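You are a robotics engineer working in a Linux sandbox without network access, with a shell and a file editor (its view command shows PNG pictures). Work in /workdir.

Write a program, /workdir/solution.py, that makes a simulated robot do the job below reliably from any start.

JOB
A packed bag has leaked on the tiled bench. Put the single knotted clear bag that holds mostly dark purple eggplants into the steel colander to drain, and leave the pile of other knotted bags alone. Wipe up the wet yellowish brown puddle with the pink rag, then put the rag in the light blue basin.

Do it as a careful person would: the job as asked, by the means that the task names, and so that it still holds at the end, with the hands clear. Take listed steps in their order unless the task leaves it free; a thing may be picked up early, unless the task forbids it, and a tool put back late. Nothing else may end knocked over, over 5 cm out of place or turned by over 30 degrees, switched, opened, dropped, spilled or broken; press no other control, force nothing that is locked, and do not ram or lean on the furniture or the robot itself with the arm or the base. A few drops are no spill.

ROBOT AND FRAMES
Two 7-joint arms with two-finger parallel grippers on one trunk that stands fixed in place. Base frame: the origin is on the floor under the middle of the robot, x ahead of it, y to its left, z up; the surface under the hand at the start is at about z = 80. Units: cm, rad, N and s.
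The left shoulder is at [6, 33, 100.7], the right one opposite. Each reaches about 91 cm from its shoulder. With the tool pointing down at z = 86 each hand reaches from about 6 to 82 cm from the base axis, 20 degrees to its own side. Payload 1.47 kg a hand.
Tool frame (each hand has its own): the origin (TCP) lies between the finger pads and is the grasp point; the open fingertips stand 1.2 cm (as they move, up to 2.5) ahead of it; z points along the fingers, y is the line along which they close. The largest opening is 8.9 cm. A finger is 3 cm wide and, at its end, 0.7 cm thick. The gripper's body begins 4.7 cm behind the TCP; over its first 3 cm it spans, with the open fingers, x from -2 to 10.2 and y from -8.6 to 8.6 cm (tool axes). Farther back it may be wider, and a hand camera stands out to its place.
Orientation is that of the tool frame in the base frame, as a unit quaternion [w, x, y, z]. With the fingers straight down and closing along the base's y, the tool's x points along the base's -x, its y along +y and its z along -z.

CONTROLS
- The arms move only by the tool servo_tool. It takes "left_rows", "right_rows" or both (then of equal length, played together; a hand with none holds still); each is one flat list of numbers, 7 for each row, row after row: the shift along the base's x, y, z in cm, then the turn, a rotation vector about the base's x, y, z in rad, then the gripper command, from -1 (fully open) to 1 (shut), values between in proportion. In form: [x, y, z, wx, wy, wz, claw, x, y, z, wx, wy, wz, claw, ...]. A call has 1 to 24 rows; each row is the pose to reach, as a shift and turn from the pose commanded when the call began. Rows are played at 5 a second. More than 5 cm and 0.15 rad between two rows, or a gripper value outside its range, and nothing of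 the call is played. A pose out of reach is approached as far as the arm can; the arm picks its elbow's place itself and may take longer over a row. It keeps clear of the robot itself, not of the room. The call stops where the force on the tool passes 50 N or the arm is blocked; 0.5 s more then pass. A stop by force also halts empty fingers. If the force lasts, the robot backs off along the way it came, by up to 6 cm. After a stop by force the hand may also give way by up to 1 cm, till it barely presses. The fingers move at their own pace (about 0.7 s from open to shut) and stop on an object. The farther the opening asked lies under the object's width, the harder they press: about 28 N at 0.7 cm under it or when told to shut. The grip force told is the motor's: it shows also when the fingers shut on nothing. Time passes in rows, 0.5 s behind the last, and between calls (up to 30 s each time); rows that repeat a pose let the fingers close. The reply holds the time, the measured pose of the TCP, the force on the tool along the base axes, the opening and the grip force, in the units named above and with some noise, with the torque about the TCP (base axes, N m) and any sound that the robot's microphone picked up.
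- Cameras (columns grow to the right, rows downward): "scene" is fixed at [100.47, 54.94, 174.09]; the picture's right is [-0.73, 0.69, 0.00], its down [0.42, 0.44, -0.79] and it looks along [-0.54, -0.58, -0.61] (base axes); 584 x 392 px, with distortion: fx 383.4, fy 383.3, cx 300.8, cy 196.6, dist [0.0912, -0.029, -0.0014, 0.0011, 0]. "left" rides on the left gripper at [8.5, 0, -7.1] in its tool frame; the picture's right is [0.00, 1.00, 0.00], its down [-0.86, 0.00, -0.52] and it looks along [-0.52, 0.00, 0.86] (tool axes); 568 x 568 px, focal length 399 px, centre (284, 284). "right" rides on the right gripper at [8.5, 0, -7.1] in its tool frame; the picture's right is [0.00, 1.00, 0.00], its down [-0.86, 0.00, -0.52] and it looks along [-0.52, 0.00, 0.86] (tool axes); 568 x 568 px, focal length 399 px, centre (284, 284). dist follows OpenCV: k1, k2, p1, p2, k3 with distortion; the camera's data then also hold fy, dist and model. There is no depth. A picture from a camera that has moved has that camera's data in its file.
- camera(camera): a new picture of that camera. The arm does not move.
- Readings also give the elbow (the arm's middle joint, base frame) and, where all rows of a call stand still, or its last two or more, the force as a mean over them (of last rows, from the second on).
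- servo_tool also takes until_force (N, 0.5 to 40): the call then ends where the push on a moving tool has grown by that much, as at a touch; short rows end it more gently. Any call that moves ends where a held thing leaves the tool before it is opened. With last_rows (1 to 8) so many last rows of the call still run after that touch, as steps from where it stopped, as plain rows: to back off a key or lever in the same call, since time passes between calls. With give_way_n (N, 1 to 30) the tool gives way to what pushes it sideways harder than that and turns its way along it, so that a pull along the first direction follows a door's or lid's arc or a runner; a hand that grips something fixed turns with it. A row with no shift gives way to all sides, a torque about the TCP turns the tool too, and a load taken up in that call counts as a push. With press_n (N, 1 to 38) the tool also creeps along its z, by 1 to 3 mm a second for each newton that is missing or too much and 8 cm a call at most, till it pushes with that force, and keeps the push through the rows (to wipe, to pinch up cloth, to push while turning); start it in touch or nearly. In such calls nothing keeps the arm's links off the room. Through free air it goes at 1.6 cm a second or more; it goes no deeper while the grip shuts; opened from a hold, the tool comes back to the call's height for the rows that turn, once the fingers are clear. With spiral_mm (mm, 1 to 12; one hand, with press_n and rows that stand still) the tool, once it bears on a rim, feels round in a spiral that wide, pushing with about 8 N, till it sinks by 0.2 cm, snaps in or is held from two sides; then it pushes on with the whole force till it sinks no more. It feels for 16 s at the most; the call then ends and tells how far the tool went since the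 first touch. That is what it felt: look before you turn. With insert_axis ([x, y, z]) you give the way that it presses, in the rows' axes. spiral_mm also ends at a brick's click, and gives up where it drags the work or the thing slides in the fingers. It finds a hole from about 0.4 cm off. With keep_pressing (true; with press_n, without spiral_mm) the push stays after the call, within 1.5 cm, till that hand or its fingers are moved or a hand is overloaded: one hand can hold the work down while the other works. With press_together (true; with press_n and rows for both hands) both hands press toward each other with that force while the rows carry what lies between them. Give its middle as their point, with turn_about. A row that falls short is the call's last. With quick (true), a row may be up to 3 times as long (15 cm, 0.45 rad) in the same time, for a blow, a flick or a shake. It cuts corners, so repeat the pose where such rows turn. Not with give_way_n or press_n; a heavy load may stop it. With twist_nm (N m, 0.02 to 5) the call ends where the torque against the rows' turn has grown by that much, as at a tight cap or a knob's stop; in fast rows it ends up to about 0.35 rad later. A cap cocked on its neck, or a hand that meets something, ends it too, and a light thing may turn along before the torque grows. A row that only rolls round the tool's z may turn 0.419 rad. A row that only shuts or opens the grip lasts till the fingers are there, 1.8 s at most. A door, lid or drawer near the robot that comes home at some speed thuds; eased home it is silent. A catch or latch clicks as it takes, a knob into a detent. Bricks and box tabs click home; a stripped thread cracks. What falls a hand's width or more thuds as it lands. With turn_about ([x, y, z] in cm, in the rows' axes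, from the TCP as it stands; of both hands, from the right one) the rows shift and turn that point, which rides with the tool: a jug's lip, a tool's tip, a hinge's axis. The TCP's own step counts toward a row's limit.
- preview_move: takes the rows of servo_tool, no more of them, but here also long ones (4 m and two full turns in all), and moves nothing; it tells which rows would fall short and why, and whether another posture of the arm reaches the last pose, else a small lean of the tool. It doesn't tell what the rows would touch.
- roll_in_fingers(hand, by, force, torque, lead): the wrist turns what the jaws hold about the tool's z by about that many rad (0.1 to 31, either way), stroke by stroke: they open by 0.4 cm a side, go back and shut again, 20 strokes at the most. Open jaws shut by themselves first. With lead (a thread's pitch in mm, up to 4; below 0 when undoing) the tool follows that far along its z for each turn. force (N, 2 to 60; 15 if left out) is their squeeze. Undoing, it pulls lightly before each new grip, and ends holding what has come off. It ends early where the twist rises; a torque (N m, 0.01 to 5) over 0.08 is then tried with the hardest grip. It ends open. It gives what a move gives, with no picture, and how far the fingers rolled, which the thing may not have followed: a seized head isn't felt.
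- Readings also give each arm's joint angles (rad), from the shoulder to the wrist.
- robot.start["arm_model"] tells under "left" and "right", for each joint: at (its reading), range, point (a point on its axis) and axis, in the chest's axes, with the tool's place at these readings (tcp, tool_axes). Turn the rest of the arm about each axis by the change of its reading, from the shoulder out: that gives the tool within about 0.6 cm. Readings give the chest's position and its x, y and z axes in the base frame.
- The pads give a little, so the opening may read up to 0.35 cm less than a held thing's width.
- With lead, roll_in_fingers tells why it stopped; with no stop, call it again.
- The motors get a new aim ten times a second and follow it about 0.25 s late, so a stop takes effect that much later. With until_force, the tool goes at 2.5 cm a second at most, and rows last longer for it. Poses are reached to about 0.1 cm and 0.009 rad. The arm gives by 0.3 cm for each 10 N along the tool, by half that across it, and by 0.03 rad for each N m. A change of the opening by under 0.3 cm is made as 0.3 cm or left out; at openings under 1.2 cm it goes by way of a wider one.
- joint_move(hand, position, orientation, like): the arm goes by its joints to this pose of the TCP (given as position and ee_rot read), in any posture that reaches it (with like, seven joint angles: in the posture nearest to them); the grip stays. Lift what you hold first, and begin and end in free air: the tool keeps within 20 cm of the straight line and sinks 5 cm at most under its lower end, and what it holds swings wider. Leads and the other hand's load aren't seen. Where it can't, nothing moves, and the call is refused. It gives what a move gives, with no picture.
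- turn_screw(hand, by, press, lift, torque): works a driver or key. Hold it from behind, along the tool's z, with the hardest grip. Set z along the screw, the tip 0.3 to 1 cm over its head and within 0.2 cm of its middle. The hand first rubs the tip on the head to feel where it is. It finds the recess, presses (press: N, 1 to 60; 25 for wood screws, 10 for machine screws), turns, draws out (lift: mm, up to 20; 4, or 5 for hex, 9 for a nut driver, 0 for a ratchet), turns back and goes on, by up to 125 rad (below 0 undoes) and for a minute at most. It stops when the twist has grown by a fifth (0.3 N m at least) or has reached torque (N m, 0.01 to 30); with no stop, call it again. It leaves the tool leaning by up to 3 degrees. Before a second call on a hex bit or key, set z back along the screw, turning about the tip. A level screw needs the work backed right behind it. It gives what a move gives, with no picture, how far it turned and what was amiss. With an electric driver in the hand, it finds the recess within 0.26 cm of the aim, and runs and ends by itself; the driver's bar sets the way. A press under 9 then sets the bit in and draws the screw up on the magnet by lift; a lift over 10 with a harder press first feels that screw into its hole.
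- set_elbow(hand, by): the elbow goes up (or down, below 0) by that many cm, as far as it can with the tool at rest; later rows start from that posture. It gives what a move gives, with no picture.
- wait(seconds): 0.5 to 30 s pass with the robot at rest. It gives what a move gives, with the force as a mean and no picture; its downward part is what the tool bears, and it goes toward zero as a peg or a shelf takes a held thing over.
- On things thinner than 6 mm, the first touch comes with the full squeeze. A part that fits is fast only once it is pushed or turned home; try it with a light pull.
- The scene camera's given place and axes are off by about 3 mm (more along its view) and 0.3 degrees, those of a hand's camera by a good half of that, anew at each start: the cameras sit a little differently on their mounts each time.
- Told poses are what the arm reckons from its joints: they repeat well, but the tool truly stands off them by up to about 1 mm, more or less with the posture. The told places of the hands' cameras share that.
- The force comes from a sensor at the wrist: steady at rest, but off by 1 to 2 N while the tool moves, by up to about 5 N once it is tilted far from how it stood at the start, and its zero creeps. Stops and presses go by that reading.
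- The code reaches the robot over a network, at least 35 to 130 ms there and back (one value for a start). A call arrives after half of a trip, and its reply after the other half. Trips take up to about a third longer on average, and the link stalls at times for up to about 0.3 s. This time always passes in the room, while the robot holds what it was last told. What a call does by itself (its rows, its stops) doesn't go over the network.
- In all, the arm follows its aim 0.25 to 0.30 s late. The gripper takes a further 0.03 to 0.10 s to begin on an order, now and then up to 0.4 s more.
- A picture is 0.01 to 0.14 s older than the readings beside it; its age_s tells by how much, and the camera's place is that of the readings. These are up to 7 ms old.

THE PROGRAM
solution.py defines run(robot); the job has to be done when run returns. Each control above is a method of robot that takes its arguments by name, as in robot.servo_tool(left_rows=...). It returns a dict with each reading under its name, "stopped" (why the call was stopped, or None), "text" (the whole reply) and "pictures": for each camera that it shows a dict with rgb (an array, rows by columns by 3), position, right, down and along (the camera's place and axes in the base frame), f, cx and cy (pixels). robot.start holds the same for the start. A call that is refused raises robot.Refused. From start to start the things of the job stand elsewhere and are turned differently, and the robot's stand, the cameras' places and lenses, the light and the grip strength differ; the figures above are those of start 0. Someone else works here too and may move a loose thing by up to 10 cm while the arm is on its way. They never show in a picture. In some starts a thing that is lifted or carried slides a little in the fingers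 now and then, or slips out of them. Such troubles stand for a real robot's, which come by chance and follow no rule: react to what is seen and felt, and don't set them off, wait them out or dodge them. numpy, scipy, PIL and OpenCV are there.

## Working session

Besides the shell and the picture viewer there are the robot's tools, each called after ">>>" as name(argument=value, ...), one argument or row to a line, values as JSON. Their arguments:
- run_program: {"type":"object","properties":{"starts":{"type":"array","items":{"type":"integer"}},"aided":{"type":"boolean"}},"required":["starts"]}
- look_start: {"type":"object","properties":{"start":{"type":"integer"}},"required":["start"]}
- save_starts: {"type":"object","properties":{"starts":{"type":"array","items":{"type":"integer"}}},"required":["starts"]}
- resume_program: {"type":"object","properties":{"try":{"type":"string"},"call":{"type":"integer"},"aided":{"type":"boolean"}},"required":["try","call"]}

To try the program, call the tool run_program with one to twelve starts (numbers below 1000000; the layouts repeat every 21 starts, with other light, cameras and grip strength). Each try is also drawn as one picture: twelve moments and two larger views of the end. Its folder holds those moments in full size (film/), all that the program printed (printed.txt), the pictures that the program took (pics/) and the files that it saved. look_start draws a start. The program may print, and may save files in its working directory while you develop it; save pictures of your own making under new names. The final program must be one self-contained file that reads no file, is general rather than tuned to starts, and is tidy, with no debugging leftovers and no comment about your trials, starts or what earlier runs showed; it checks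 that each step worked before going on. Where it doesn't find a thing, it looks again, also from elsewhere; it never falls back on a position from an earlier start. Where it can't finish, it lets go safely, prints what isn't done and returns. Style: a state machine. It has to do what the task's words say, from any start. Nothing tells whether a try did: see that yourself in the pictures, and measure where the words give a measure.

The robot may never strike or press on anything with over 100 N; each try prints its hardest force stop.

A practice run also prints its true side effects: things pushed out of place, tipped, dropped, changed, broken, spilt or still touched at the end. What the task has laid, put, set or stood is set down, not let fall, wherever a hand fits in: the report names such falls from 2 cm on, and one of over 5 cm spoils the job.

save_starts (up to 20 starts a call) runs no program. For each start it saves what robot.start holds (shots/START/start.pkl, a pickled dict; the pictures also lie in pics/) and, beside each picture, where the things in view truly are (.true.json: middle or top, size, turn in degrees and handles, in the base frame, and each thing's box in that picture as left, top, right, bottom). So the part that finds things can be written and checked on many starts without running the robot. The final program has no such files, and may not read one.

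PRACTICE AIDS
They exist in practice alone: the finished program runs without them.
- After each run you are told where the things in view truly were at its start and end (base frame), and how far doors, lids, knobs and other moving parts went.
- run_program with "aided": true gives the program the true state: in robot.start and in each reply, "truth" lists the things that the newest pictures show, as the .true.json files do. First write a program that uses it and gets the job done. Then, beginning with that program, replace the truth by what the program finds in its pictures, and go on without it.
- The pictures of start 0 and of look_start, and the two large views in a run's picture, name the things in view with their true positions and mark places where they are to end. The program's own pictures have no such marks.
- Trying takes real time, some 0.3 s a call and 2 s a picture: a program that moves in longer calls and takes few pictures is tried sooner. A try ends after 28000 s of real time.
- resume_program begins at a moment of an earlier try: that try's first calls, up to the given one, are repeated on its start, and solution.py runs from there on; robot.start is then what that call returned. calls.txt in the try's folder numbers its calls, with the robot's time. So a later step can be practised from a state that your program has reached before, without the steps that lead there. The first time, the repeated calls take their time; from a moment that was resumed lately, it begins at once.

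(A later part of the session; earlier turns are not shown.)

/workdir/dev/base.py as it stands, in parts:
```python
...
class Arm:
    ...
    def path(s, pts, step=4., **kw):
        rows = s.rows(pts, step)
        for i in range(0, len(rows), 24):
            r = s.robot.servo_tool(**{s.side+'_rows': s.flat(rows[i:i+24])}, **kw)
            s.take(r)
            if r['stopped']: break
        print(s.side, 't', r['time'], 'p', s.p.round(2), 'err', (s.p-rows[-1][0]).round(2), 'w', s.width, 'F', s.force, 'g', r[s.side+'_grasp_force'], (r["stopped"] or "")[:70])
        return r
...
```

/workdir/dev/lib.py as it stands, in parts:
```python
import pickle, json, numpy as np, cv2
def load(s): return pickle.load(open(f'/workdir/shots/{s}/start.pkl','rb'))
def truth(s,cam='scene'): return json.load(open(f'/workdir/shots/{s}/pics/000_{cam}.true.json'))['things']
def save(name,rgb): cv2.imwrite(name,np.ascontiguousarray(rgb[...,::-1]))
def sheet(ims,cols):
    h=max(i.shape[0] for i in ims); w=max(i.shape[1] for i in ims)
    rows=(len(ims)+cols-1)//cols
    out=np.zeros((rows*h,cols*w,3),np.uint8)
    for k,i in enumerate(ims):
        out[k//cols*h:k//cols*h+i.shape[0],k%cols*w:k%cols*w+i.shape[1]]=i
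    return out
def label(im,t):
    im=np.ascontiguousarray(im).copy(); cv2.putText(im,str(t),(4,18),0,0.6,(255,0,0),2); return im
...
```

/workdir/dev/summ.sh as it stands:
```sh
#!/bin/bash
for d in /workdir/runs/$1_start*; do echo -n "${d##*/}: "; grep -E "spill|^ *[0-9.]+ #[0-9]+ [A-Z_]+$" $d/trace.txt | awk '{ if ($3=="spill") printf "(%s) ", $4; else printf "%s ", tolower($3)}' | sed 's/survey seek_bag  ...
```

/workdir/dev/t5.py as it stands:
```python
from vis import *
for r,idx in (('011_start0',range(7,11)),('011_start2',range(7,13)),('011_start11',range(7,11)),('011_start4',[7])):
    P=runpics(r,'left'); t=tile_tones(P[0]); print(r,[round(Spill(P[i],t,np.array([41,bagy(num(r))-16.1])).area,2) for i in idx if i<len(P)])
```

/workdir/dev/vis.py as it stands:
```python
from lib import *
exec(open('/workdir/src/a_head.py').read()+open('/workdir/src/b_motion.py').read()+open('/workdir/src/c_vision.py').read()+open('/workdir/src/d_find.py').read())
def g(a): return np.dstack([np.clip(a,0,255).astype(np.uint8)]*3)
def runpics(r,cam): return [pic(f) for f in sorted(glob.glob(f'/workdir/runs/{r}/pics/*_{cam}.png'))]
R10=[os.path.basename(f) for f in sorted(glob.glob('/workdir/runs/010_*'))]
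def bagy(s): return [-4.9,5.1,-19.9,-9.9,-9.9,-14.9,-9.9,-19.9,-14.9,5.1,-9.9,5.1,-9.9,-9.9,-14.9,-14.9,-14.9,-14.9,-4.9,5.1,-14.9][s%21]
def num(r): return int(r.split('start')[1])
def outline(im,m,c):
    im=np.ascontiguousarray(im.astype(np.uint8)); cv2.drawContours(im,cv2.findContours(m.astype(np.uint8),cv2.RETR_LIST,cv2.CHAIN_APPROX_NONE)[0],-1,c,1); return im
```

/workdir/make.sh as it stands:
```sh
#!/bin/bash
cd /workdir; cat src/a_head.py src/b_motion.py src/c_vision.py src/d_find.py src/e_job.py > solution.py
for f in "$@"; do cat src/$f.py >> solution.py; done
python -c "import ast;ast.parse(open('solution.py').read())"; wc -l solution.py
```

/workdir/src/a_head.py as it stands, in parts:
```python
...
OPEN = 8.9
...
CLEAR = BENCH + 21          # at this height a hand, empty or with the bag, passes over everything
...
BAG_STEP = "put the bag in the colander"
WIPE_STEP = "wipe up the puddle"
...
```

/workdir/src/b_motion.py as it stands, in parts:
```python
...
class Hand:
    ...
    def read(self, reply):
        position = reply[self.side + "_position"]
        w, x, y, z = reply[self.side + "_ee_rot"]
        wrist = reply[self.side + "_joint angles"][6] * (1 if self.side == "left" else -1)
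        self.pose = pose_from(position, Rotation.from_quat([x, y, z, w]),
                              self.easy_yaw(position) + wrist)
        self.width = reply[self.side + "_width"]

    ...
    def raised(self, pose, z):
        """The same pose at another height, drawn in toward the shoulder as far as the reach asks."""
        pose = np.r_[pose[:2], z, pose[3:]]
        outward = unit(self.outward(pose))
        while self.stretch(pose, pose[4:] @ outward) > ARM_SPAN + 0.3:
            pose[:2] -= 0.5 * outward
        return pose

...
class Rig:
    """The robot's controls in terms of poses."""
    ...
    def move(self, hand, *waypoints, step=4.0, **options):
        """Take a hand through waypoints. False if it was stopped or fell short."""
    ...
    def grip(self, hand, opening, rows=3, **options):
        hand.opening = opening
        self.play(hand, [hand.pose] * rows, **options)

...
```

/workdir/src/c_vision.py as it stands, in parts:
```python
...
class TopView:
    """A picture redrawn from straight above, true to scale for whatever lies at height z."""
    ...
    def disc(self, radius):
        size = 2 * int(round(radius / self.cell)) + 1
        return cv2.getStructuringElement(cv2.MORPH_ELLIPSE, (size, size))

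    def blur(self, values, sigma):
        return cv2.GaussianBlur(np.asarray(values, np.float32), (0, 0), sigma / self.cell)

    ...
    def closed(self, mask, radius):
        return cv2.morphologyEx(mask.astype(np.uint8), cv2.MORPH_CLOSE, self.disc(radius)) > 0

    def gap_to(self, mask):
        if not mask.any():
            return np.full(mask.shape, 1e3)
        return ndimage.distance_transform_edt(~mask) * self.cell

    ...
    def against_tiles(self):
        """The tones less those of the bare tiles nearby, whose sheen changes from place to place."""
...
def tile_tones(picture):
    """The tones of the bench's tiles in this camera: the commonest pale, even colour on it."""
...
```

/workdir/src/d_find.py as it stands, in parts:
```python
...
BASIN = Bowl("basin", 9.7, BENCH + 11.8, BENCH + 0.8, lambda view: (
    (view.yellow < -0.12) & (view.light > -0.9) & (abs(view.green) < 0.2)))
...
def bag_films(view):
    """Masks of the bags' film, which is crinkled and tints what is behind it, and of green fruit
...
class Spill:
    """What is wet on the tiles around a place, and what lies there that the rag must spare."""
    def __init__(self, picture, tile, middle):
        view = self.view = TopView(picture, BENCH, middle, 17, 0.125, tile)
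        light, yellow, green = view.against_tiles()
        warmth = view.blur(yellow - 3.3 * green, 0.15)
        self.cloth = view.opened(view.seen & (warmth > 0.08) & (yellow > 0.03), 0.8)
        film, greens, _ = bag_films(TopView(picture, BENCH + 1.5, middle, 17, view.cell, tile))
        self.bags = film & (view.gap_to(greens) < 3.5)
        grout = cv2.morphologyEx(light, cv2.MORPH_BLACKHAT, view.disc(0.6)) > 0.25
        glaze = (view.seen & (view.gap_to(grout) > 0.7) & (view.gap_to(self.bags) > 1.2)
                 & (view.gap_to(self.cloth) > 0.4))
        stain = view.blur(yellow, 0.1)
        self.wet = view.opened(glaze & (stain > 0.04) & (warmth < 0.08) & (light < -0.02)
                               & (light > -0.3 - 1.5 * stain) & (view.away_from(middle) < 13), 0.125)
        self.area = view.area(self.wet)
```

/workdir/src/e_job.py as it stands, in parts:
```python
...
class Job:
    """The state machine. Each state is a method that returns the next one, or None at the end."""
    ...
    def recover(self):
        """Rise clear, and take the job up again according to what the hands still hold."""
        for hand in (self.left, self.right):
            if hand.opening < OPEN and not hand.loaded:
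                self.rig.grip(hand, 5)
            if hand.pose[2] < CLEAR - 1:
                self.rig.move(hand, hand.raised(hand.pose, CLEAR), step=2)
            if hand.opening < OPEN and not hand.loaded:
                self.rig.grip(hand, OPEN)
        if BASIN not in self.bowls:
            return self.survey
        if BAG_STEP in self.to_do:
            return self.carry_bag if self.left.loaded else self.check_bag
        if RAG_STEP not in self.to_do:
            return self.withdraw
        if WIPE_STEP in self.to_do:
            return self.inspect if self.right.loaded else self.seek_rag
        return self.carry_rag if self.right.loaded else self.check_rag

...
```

View /workdir/pics/t6.png

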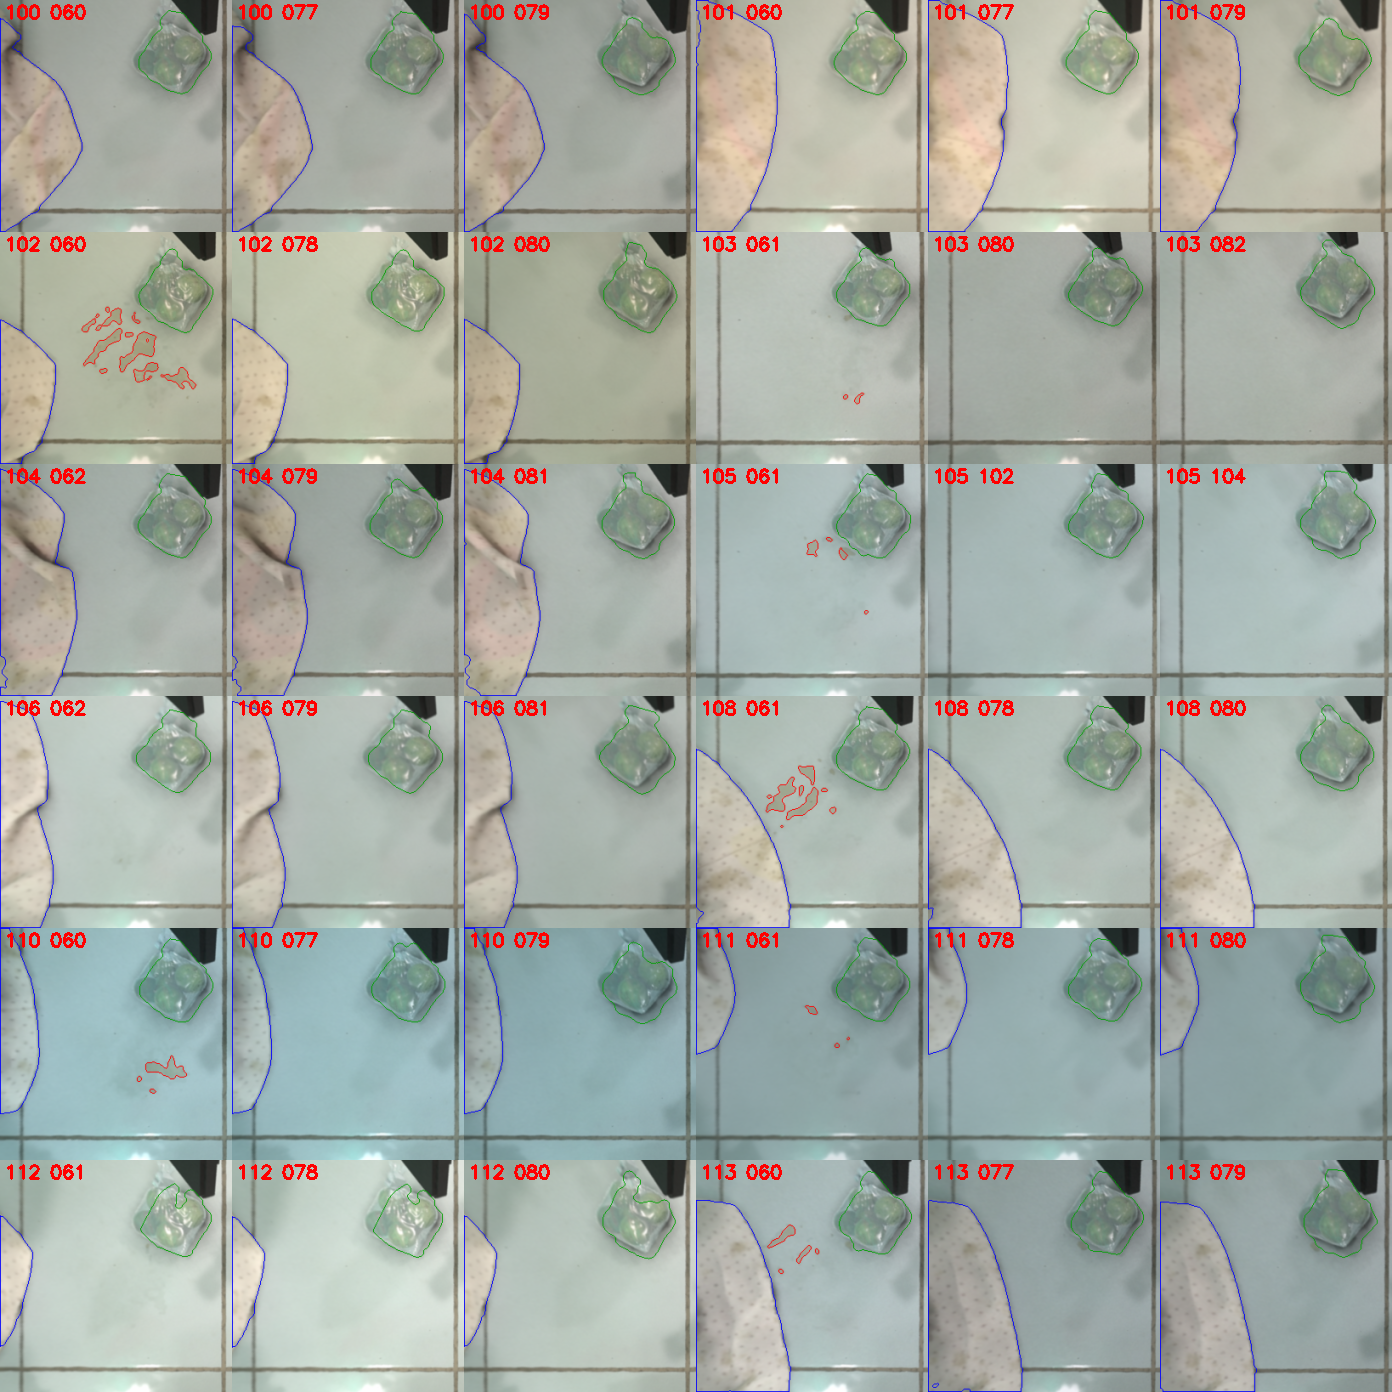

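```bash
cd /workdir/dev; python - <<'EOF'
from vis import *
ims=[]
for s in (113,105,103,102):
    P=runpics(f'014_start{s}','left')
    m=np.array([41,bagy(s)-16.1])
    for p in P[-3:]:
        v=TopView(p,80,m+[-4,5],9,0.045)
        ims.append(label(np.clip((v.rgb-np.median(v.rgb,(0,1)))*2+150,0,255).astype(np.uint8),s))
save('/workdir/pics/t6.png',sheet(ims,3)[:802*2:,:])
EOF
```

```text
(no output)
```

View /workdir/pics/t6.png

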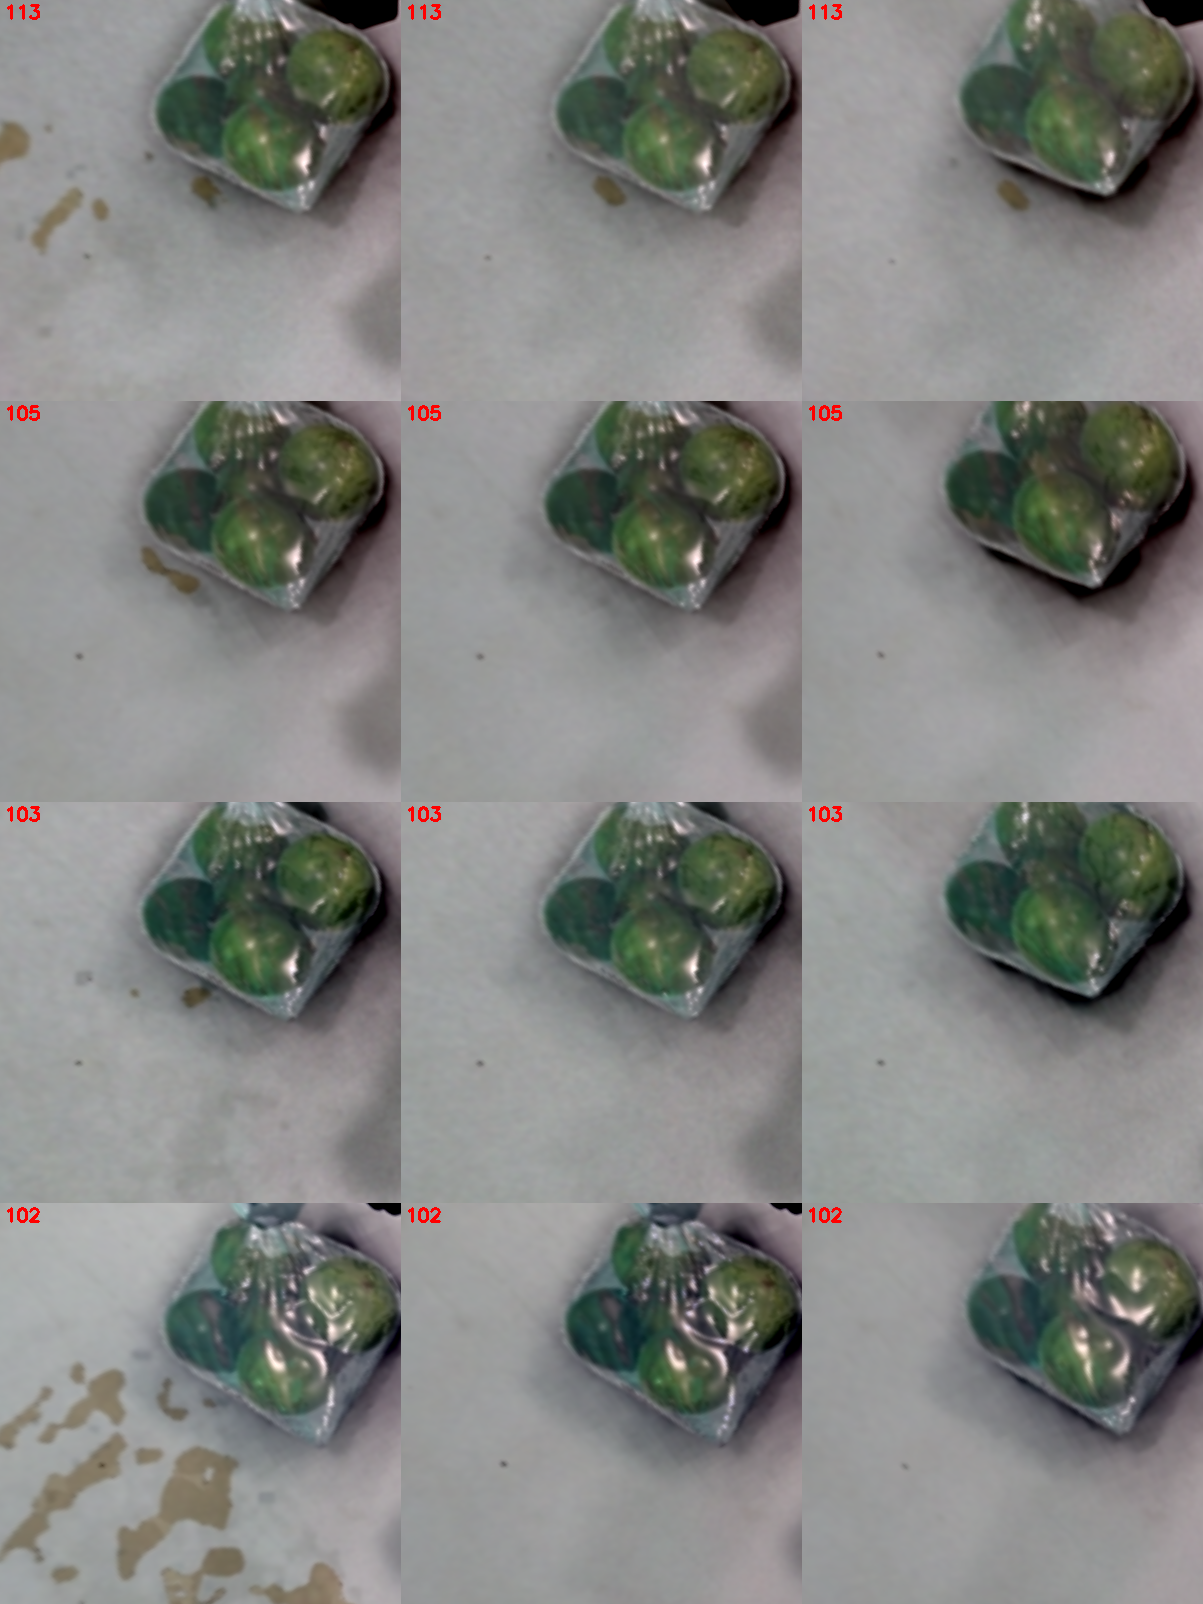

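```bash
cd /workdir/dev; cat > t8.py <<'EOF'
from vis import *
import pickle,re
# collect all pictures that Spill saw
out=[]
for d in sorted(glob.glob('/workdir/runs/01[34]_start*')):
    r=os.path.basename(d); P=runpics(r,'left'); t=tile_tones(P[0]); n=len(glob.glob(d+'/spill_*.png'))
    for k,p in enumerate(P[-n:]): out.append((r,k,n,p,t,np.array([41,bagy(num(r))-16.1])))
pickle.dump(out,open('spills.pkl','wb')); print(len(out))
ims=[]
for r,k,n,p,t,m in out:
    if (r,k) in (('014_start113',2),('014_start113',3),('013_start4',3),('014_start105',2),('014_start102',1)):
        v=TopView(p,80,m+[-6,6],9,0.125,t); l,y,gr=v.against_tiles()
        film,greens,_=bag_films(v)
        row=[outline(outline(np.clip(v.rgb,0,255),greens,(255,0,0)),film,(0,0,255)),g(128+400*l),g(128+800*y),g(128+1600*gr),g(128+500*v.blur(y-3.3*gr,.15))]
        ims+=[cv2.resize(np.asarray(i,np.uint8),None,fx=2,fy=2,interpolation=cv2.INTER_NEAREST) for i in row]
save('/workdir/pics/t6.png',sheet(ims,5))
EOF
python t8.py
```

```text
68
```

View /workdir/pics/t6.png

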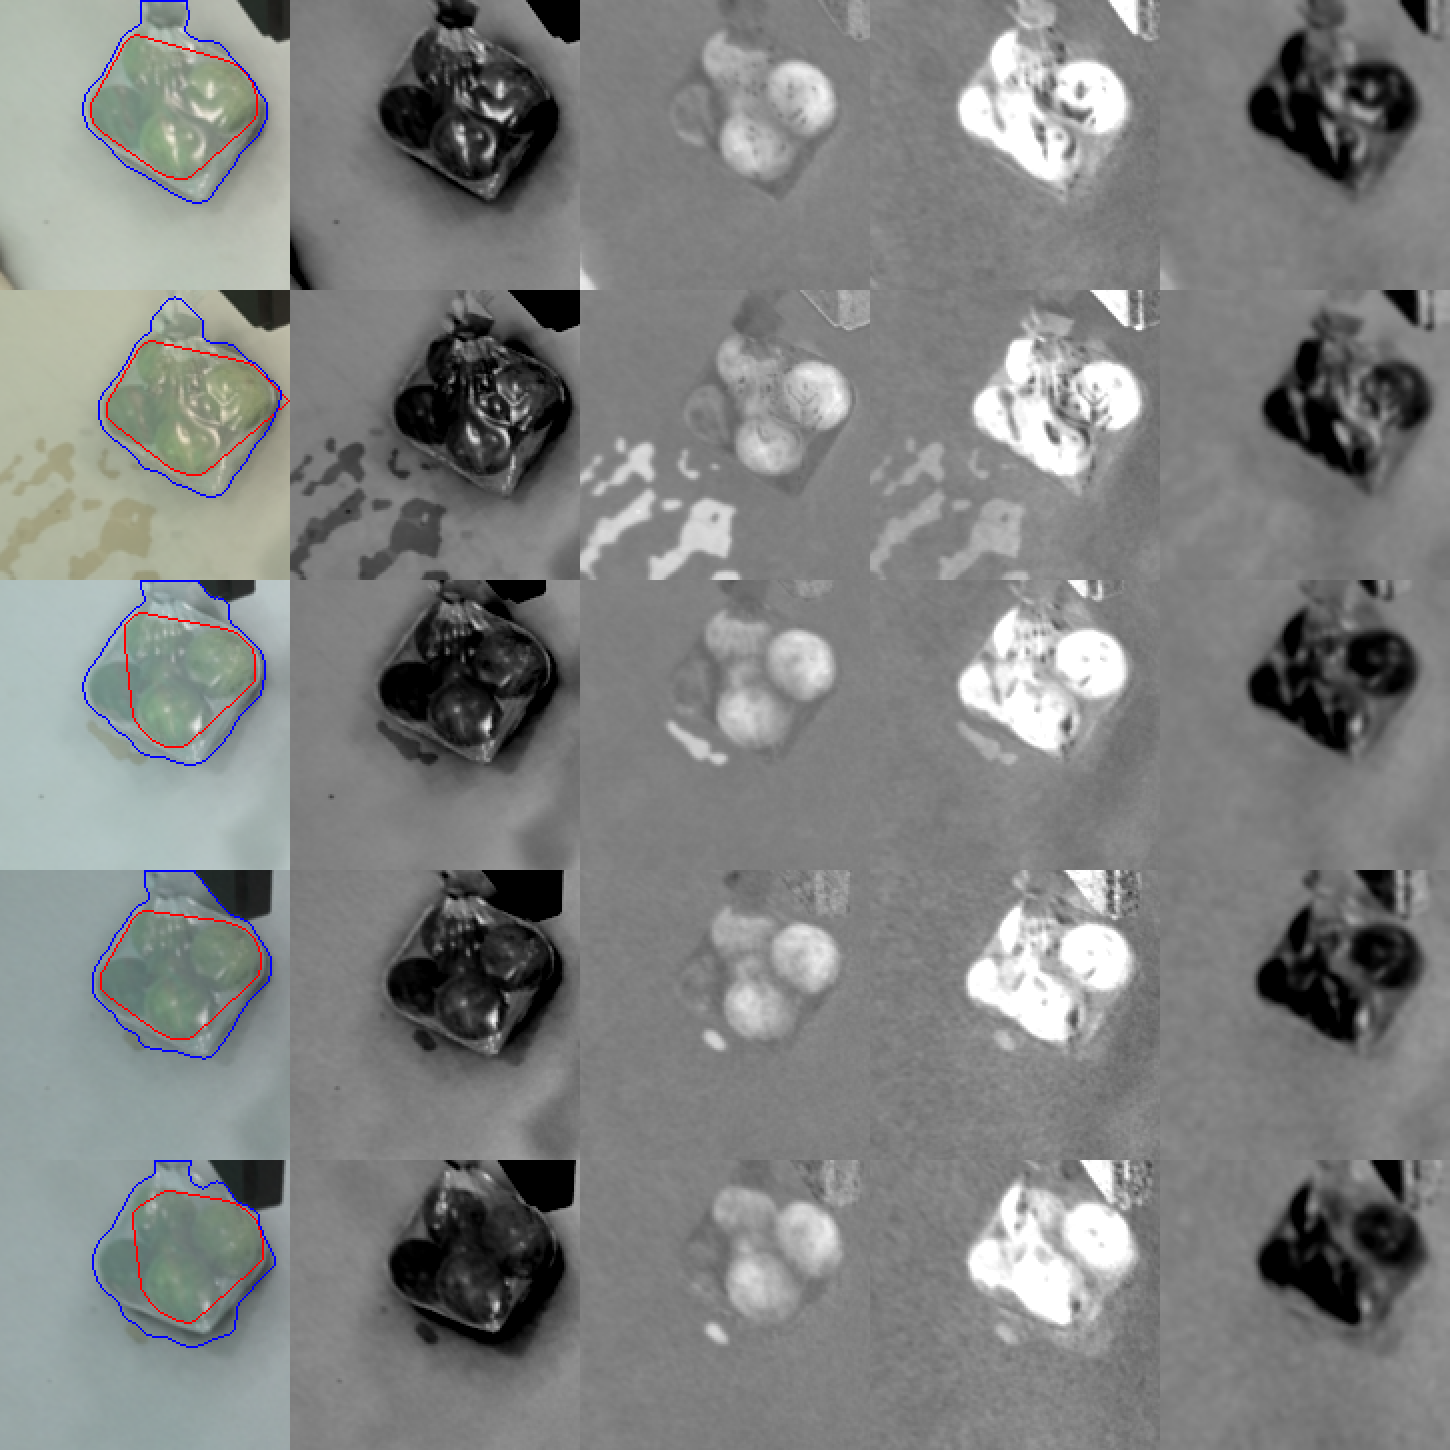

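```bash
cd /workdir && python - <<'EOF'
p='src/d_find.py'; s=open(p).read()
old=s[s.index("        grout = cv2"):s.index("        stain = view.blur")]
new='''        fruit = view.closed(warmth < -0.1, 1.5)
        grout = (cv2.morphologyEx(light, cv2.MORPH_BLACKHAT, view.disc(0.6)) > 0.25) & ~self.bags
        glaze = view.seen & (view.gap_to(grout) > 0.7) & (view.gap_to(fruit | self.cloth) > 0.4)
'''
s=s.replace(old,new); open(p,'w').write(s)
EOF
cd dev; cat > t9.py <<'EOF'
from vis import *
import pickle
S=pickle.load(open('spills.pkl','rb')); last=None; ims=[]
for r,k,n,p,t,m in S:
    s=Spill(p,t,m)
    if r!=last: print(); print(r,end=' '); last=r
    print(round(s.area,2),end=' ')
    if 0<s.area<9: ims.append(label(outline(np.clip(s.view.rgb,0,255),s.wet,(255,0,0)),f'{r[9:]} {k}'))
save('/workdir/pics/t6.png',sheet(ims,5))
EOF
python t9.py; python t5.py
```

```text
013_start11 86.66 7.48 0.0 0.0 
013_start16 86.58 0.0 0.0 0.0 
013_start2 86.94 54.05 0.0 0.0 
013_start4 60.73 0.0 0.0 0.0 0.0 0.0 
014_start100 85.45 0.0 0.0 0.0 
014_start101 79.91 0.0 0.0 0.0 
014_start102 84.91 43.56 0.0 0.0 
014_start103 88.88 2.31 0.0 0.0 
014_start104 83.84 0.0 0.0 0.0 
014_start105 90.5 6.45 3.34 1.78 0.0 0.0 
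014_start106 86.67 0.0 0.0 0.0 
014_start108 85.25 25.2 0.0 0.0 
014_start110 85.42 11.36 0.0 0.0 
014_start111 86.19 2.2 0.0 0.0 
014_start112 85.91 0.44 0.0 0.0 
014_start113 85.31 9.0 1.17 1.19 011_start0 [np.float64(18.55), np.float64(0.0), np.float64(0.0)]
011_start2 [np.float64(15.91), np.float64(2.17), np.float64(0.0), np.float64(0.0), np.float64(0.0), np.float64(0.0)]
011_start11 [np.float64(5.36), np.float64(0.0), np.float64(0.0)]
011_start4 [np.float64(61.52)]
```

View /workdir/pics/t6.png

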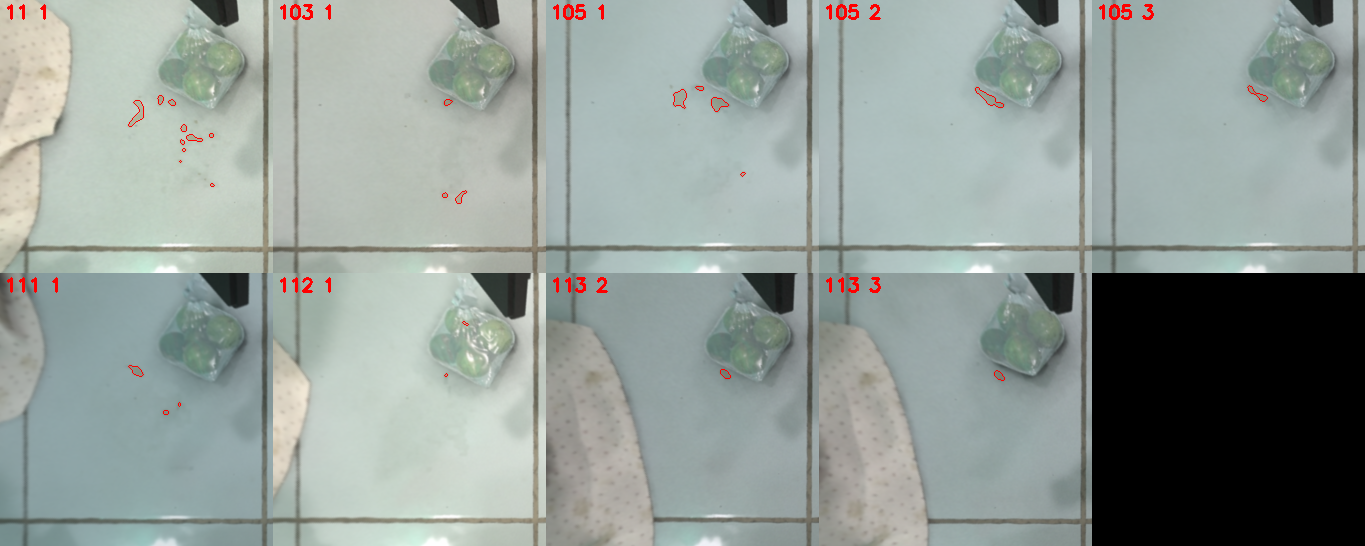

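```bash
cd /workdir && python - <<'EOF'
p='src/d_find.py'; s=open(p).read()
s=s.replace("fruit = view.closed(warmth < -0.1, 1.5)\n","fruit = view.closed(warmth < -0.1, 1.5) | (view.gap_to(~self.bags) > 1.8)\n"); open(p,'w').write(s)
p='src/e_job.py'; s=open(p).read()
old=s[s.index("        for hand in (self.left, self.right):\n            if hand.opening < OPEN and not hand.loaded:"):s.index("        if BASIN not in self.bowls:")]
new='''        for hand in (self.left, self.right):
            self.rig.grip(hand, hand.opening)
            if hand.opening == 0 and not hand.loaded:
                self.rig.grip(hand, 5)
            if hand.pose[2] < CLEAR - 1:
                self.rig.move(hand, hand.raised(hand.pose, CLEAR), step=2)
            if 0 < hand.opening < OPEN:
                self.rig.grip(hand, OPEN)
'''
s=s.replace(old,new); open(p,'w').write(s)
import pickle,json
plan={0:('left','carry_bag',0,0.15),1:('left','carry_bag',0,0.35),3:('left','carry_bag',0,0.6),5:('left','carry_bag',0,0.72),
      6:('right','lift_rag',0,0.45),7:('right','lift_rag',0,0.95),8:('right','inspect',0,0.5),10:('right','inspect',0,0.95),
      9:('right','wipe',3,0.5),12:('right','carry_rag',0,0.4),13:('right','carry_rag',0,0.7),14:('right','wipe',0,0.5)}
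tab={tuple(pickle.load(open(f'shots/{s}/start.pkl','rb'))['right_position']):v for s,v in plan.items()}
tab={tuple(float(x) for x in k):v for k,v in tab.items()}
open('src/w_fault.py','w').write('''

FAULTS = %r


def run(robot):
    """Practice only: lose the load at a chosen moment."""
    key = min(FAULTS, key=lambda k: np.linalg.norm(np.subtract(k, robot.start["right_position"])))
    side, where, skip, share = FAULTS[key]
    job = Job(robot)
    now = {"state": None, "skip": skip, "done": False}
    import functools
    def track(name):
        f = getattr(Job, name)
        @functools.wraps(f)
        def g(self):
            now["state"] = name
            return f(self)
        setattr(Job, name, g)
    for n in "carry_bag lift_rag inspect wipe carry_rag set_bag set_rag recover".split(): track(n)
    play = Rig.play
    def faulty(self, hand, poses, **options):
        moving = np.linalg.norm(np.array(poses)[:, :3] - hand.pose[:3], axis=1).max() > 2
        if not now["done"] and hand.side == side and now["state"] == where and moving:
            now["skip"] -= 1
            if now["skip"] < 0:
                now["done"] = True
                play(self, hand, poses[:max(1, int(share * len(poses)))], **options)
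                hand.opening = OPEN if side == "left" else 4
                play(self, hand, [hand.pose] * 4)
                hand.opening = 0
                play(self, hand, [hand.pose] * 1)
                print("FAULT", where, hand.pose.round(1))
                return False
        return play(self, hand, poses, **options)
    Rig.play = faulty
    if side == "left":
        def seek_rag(self): return None
        Job.seek_rag = seek_rag
    else:
        job.to_do.remove(BAG_STEP)
        def seek_bag(self): return self.seek_rag
        Job.seek_bag = seek_bag
        if where == "carry_rag":
            job.to_do.remove(WIPE_STEP)
    job.run(job.survey)
''' % tab)
EOF
cd dev; python t9.py | tail -3; cd ..; ./make.sh z_trace w_fault
```

```text
014_start111 86.19 2.2 0.0 0.0 
014_start112 85.91 0.34 0.0 0.0 
014_start113 85.31 9.0 1.17 1.19 995 solution.py
```

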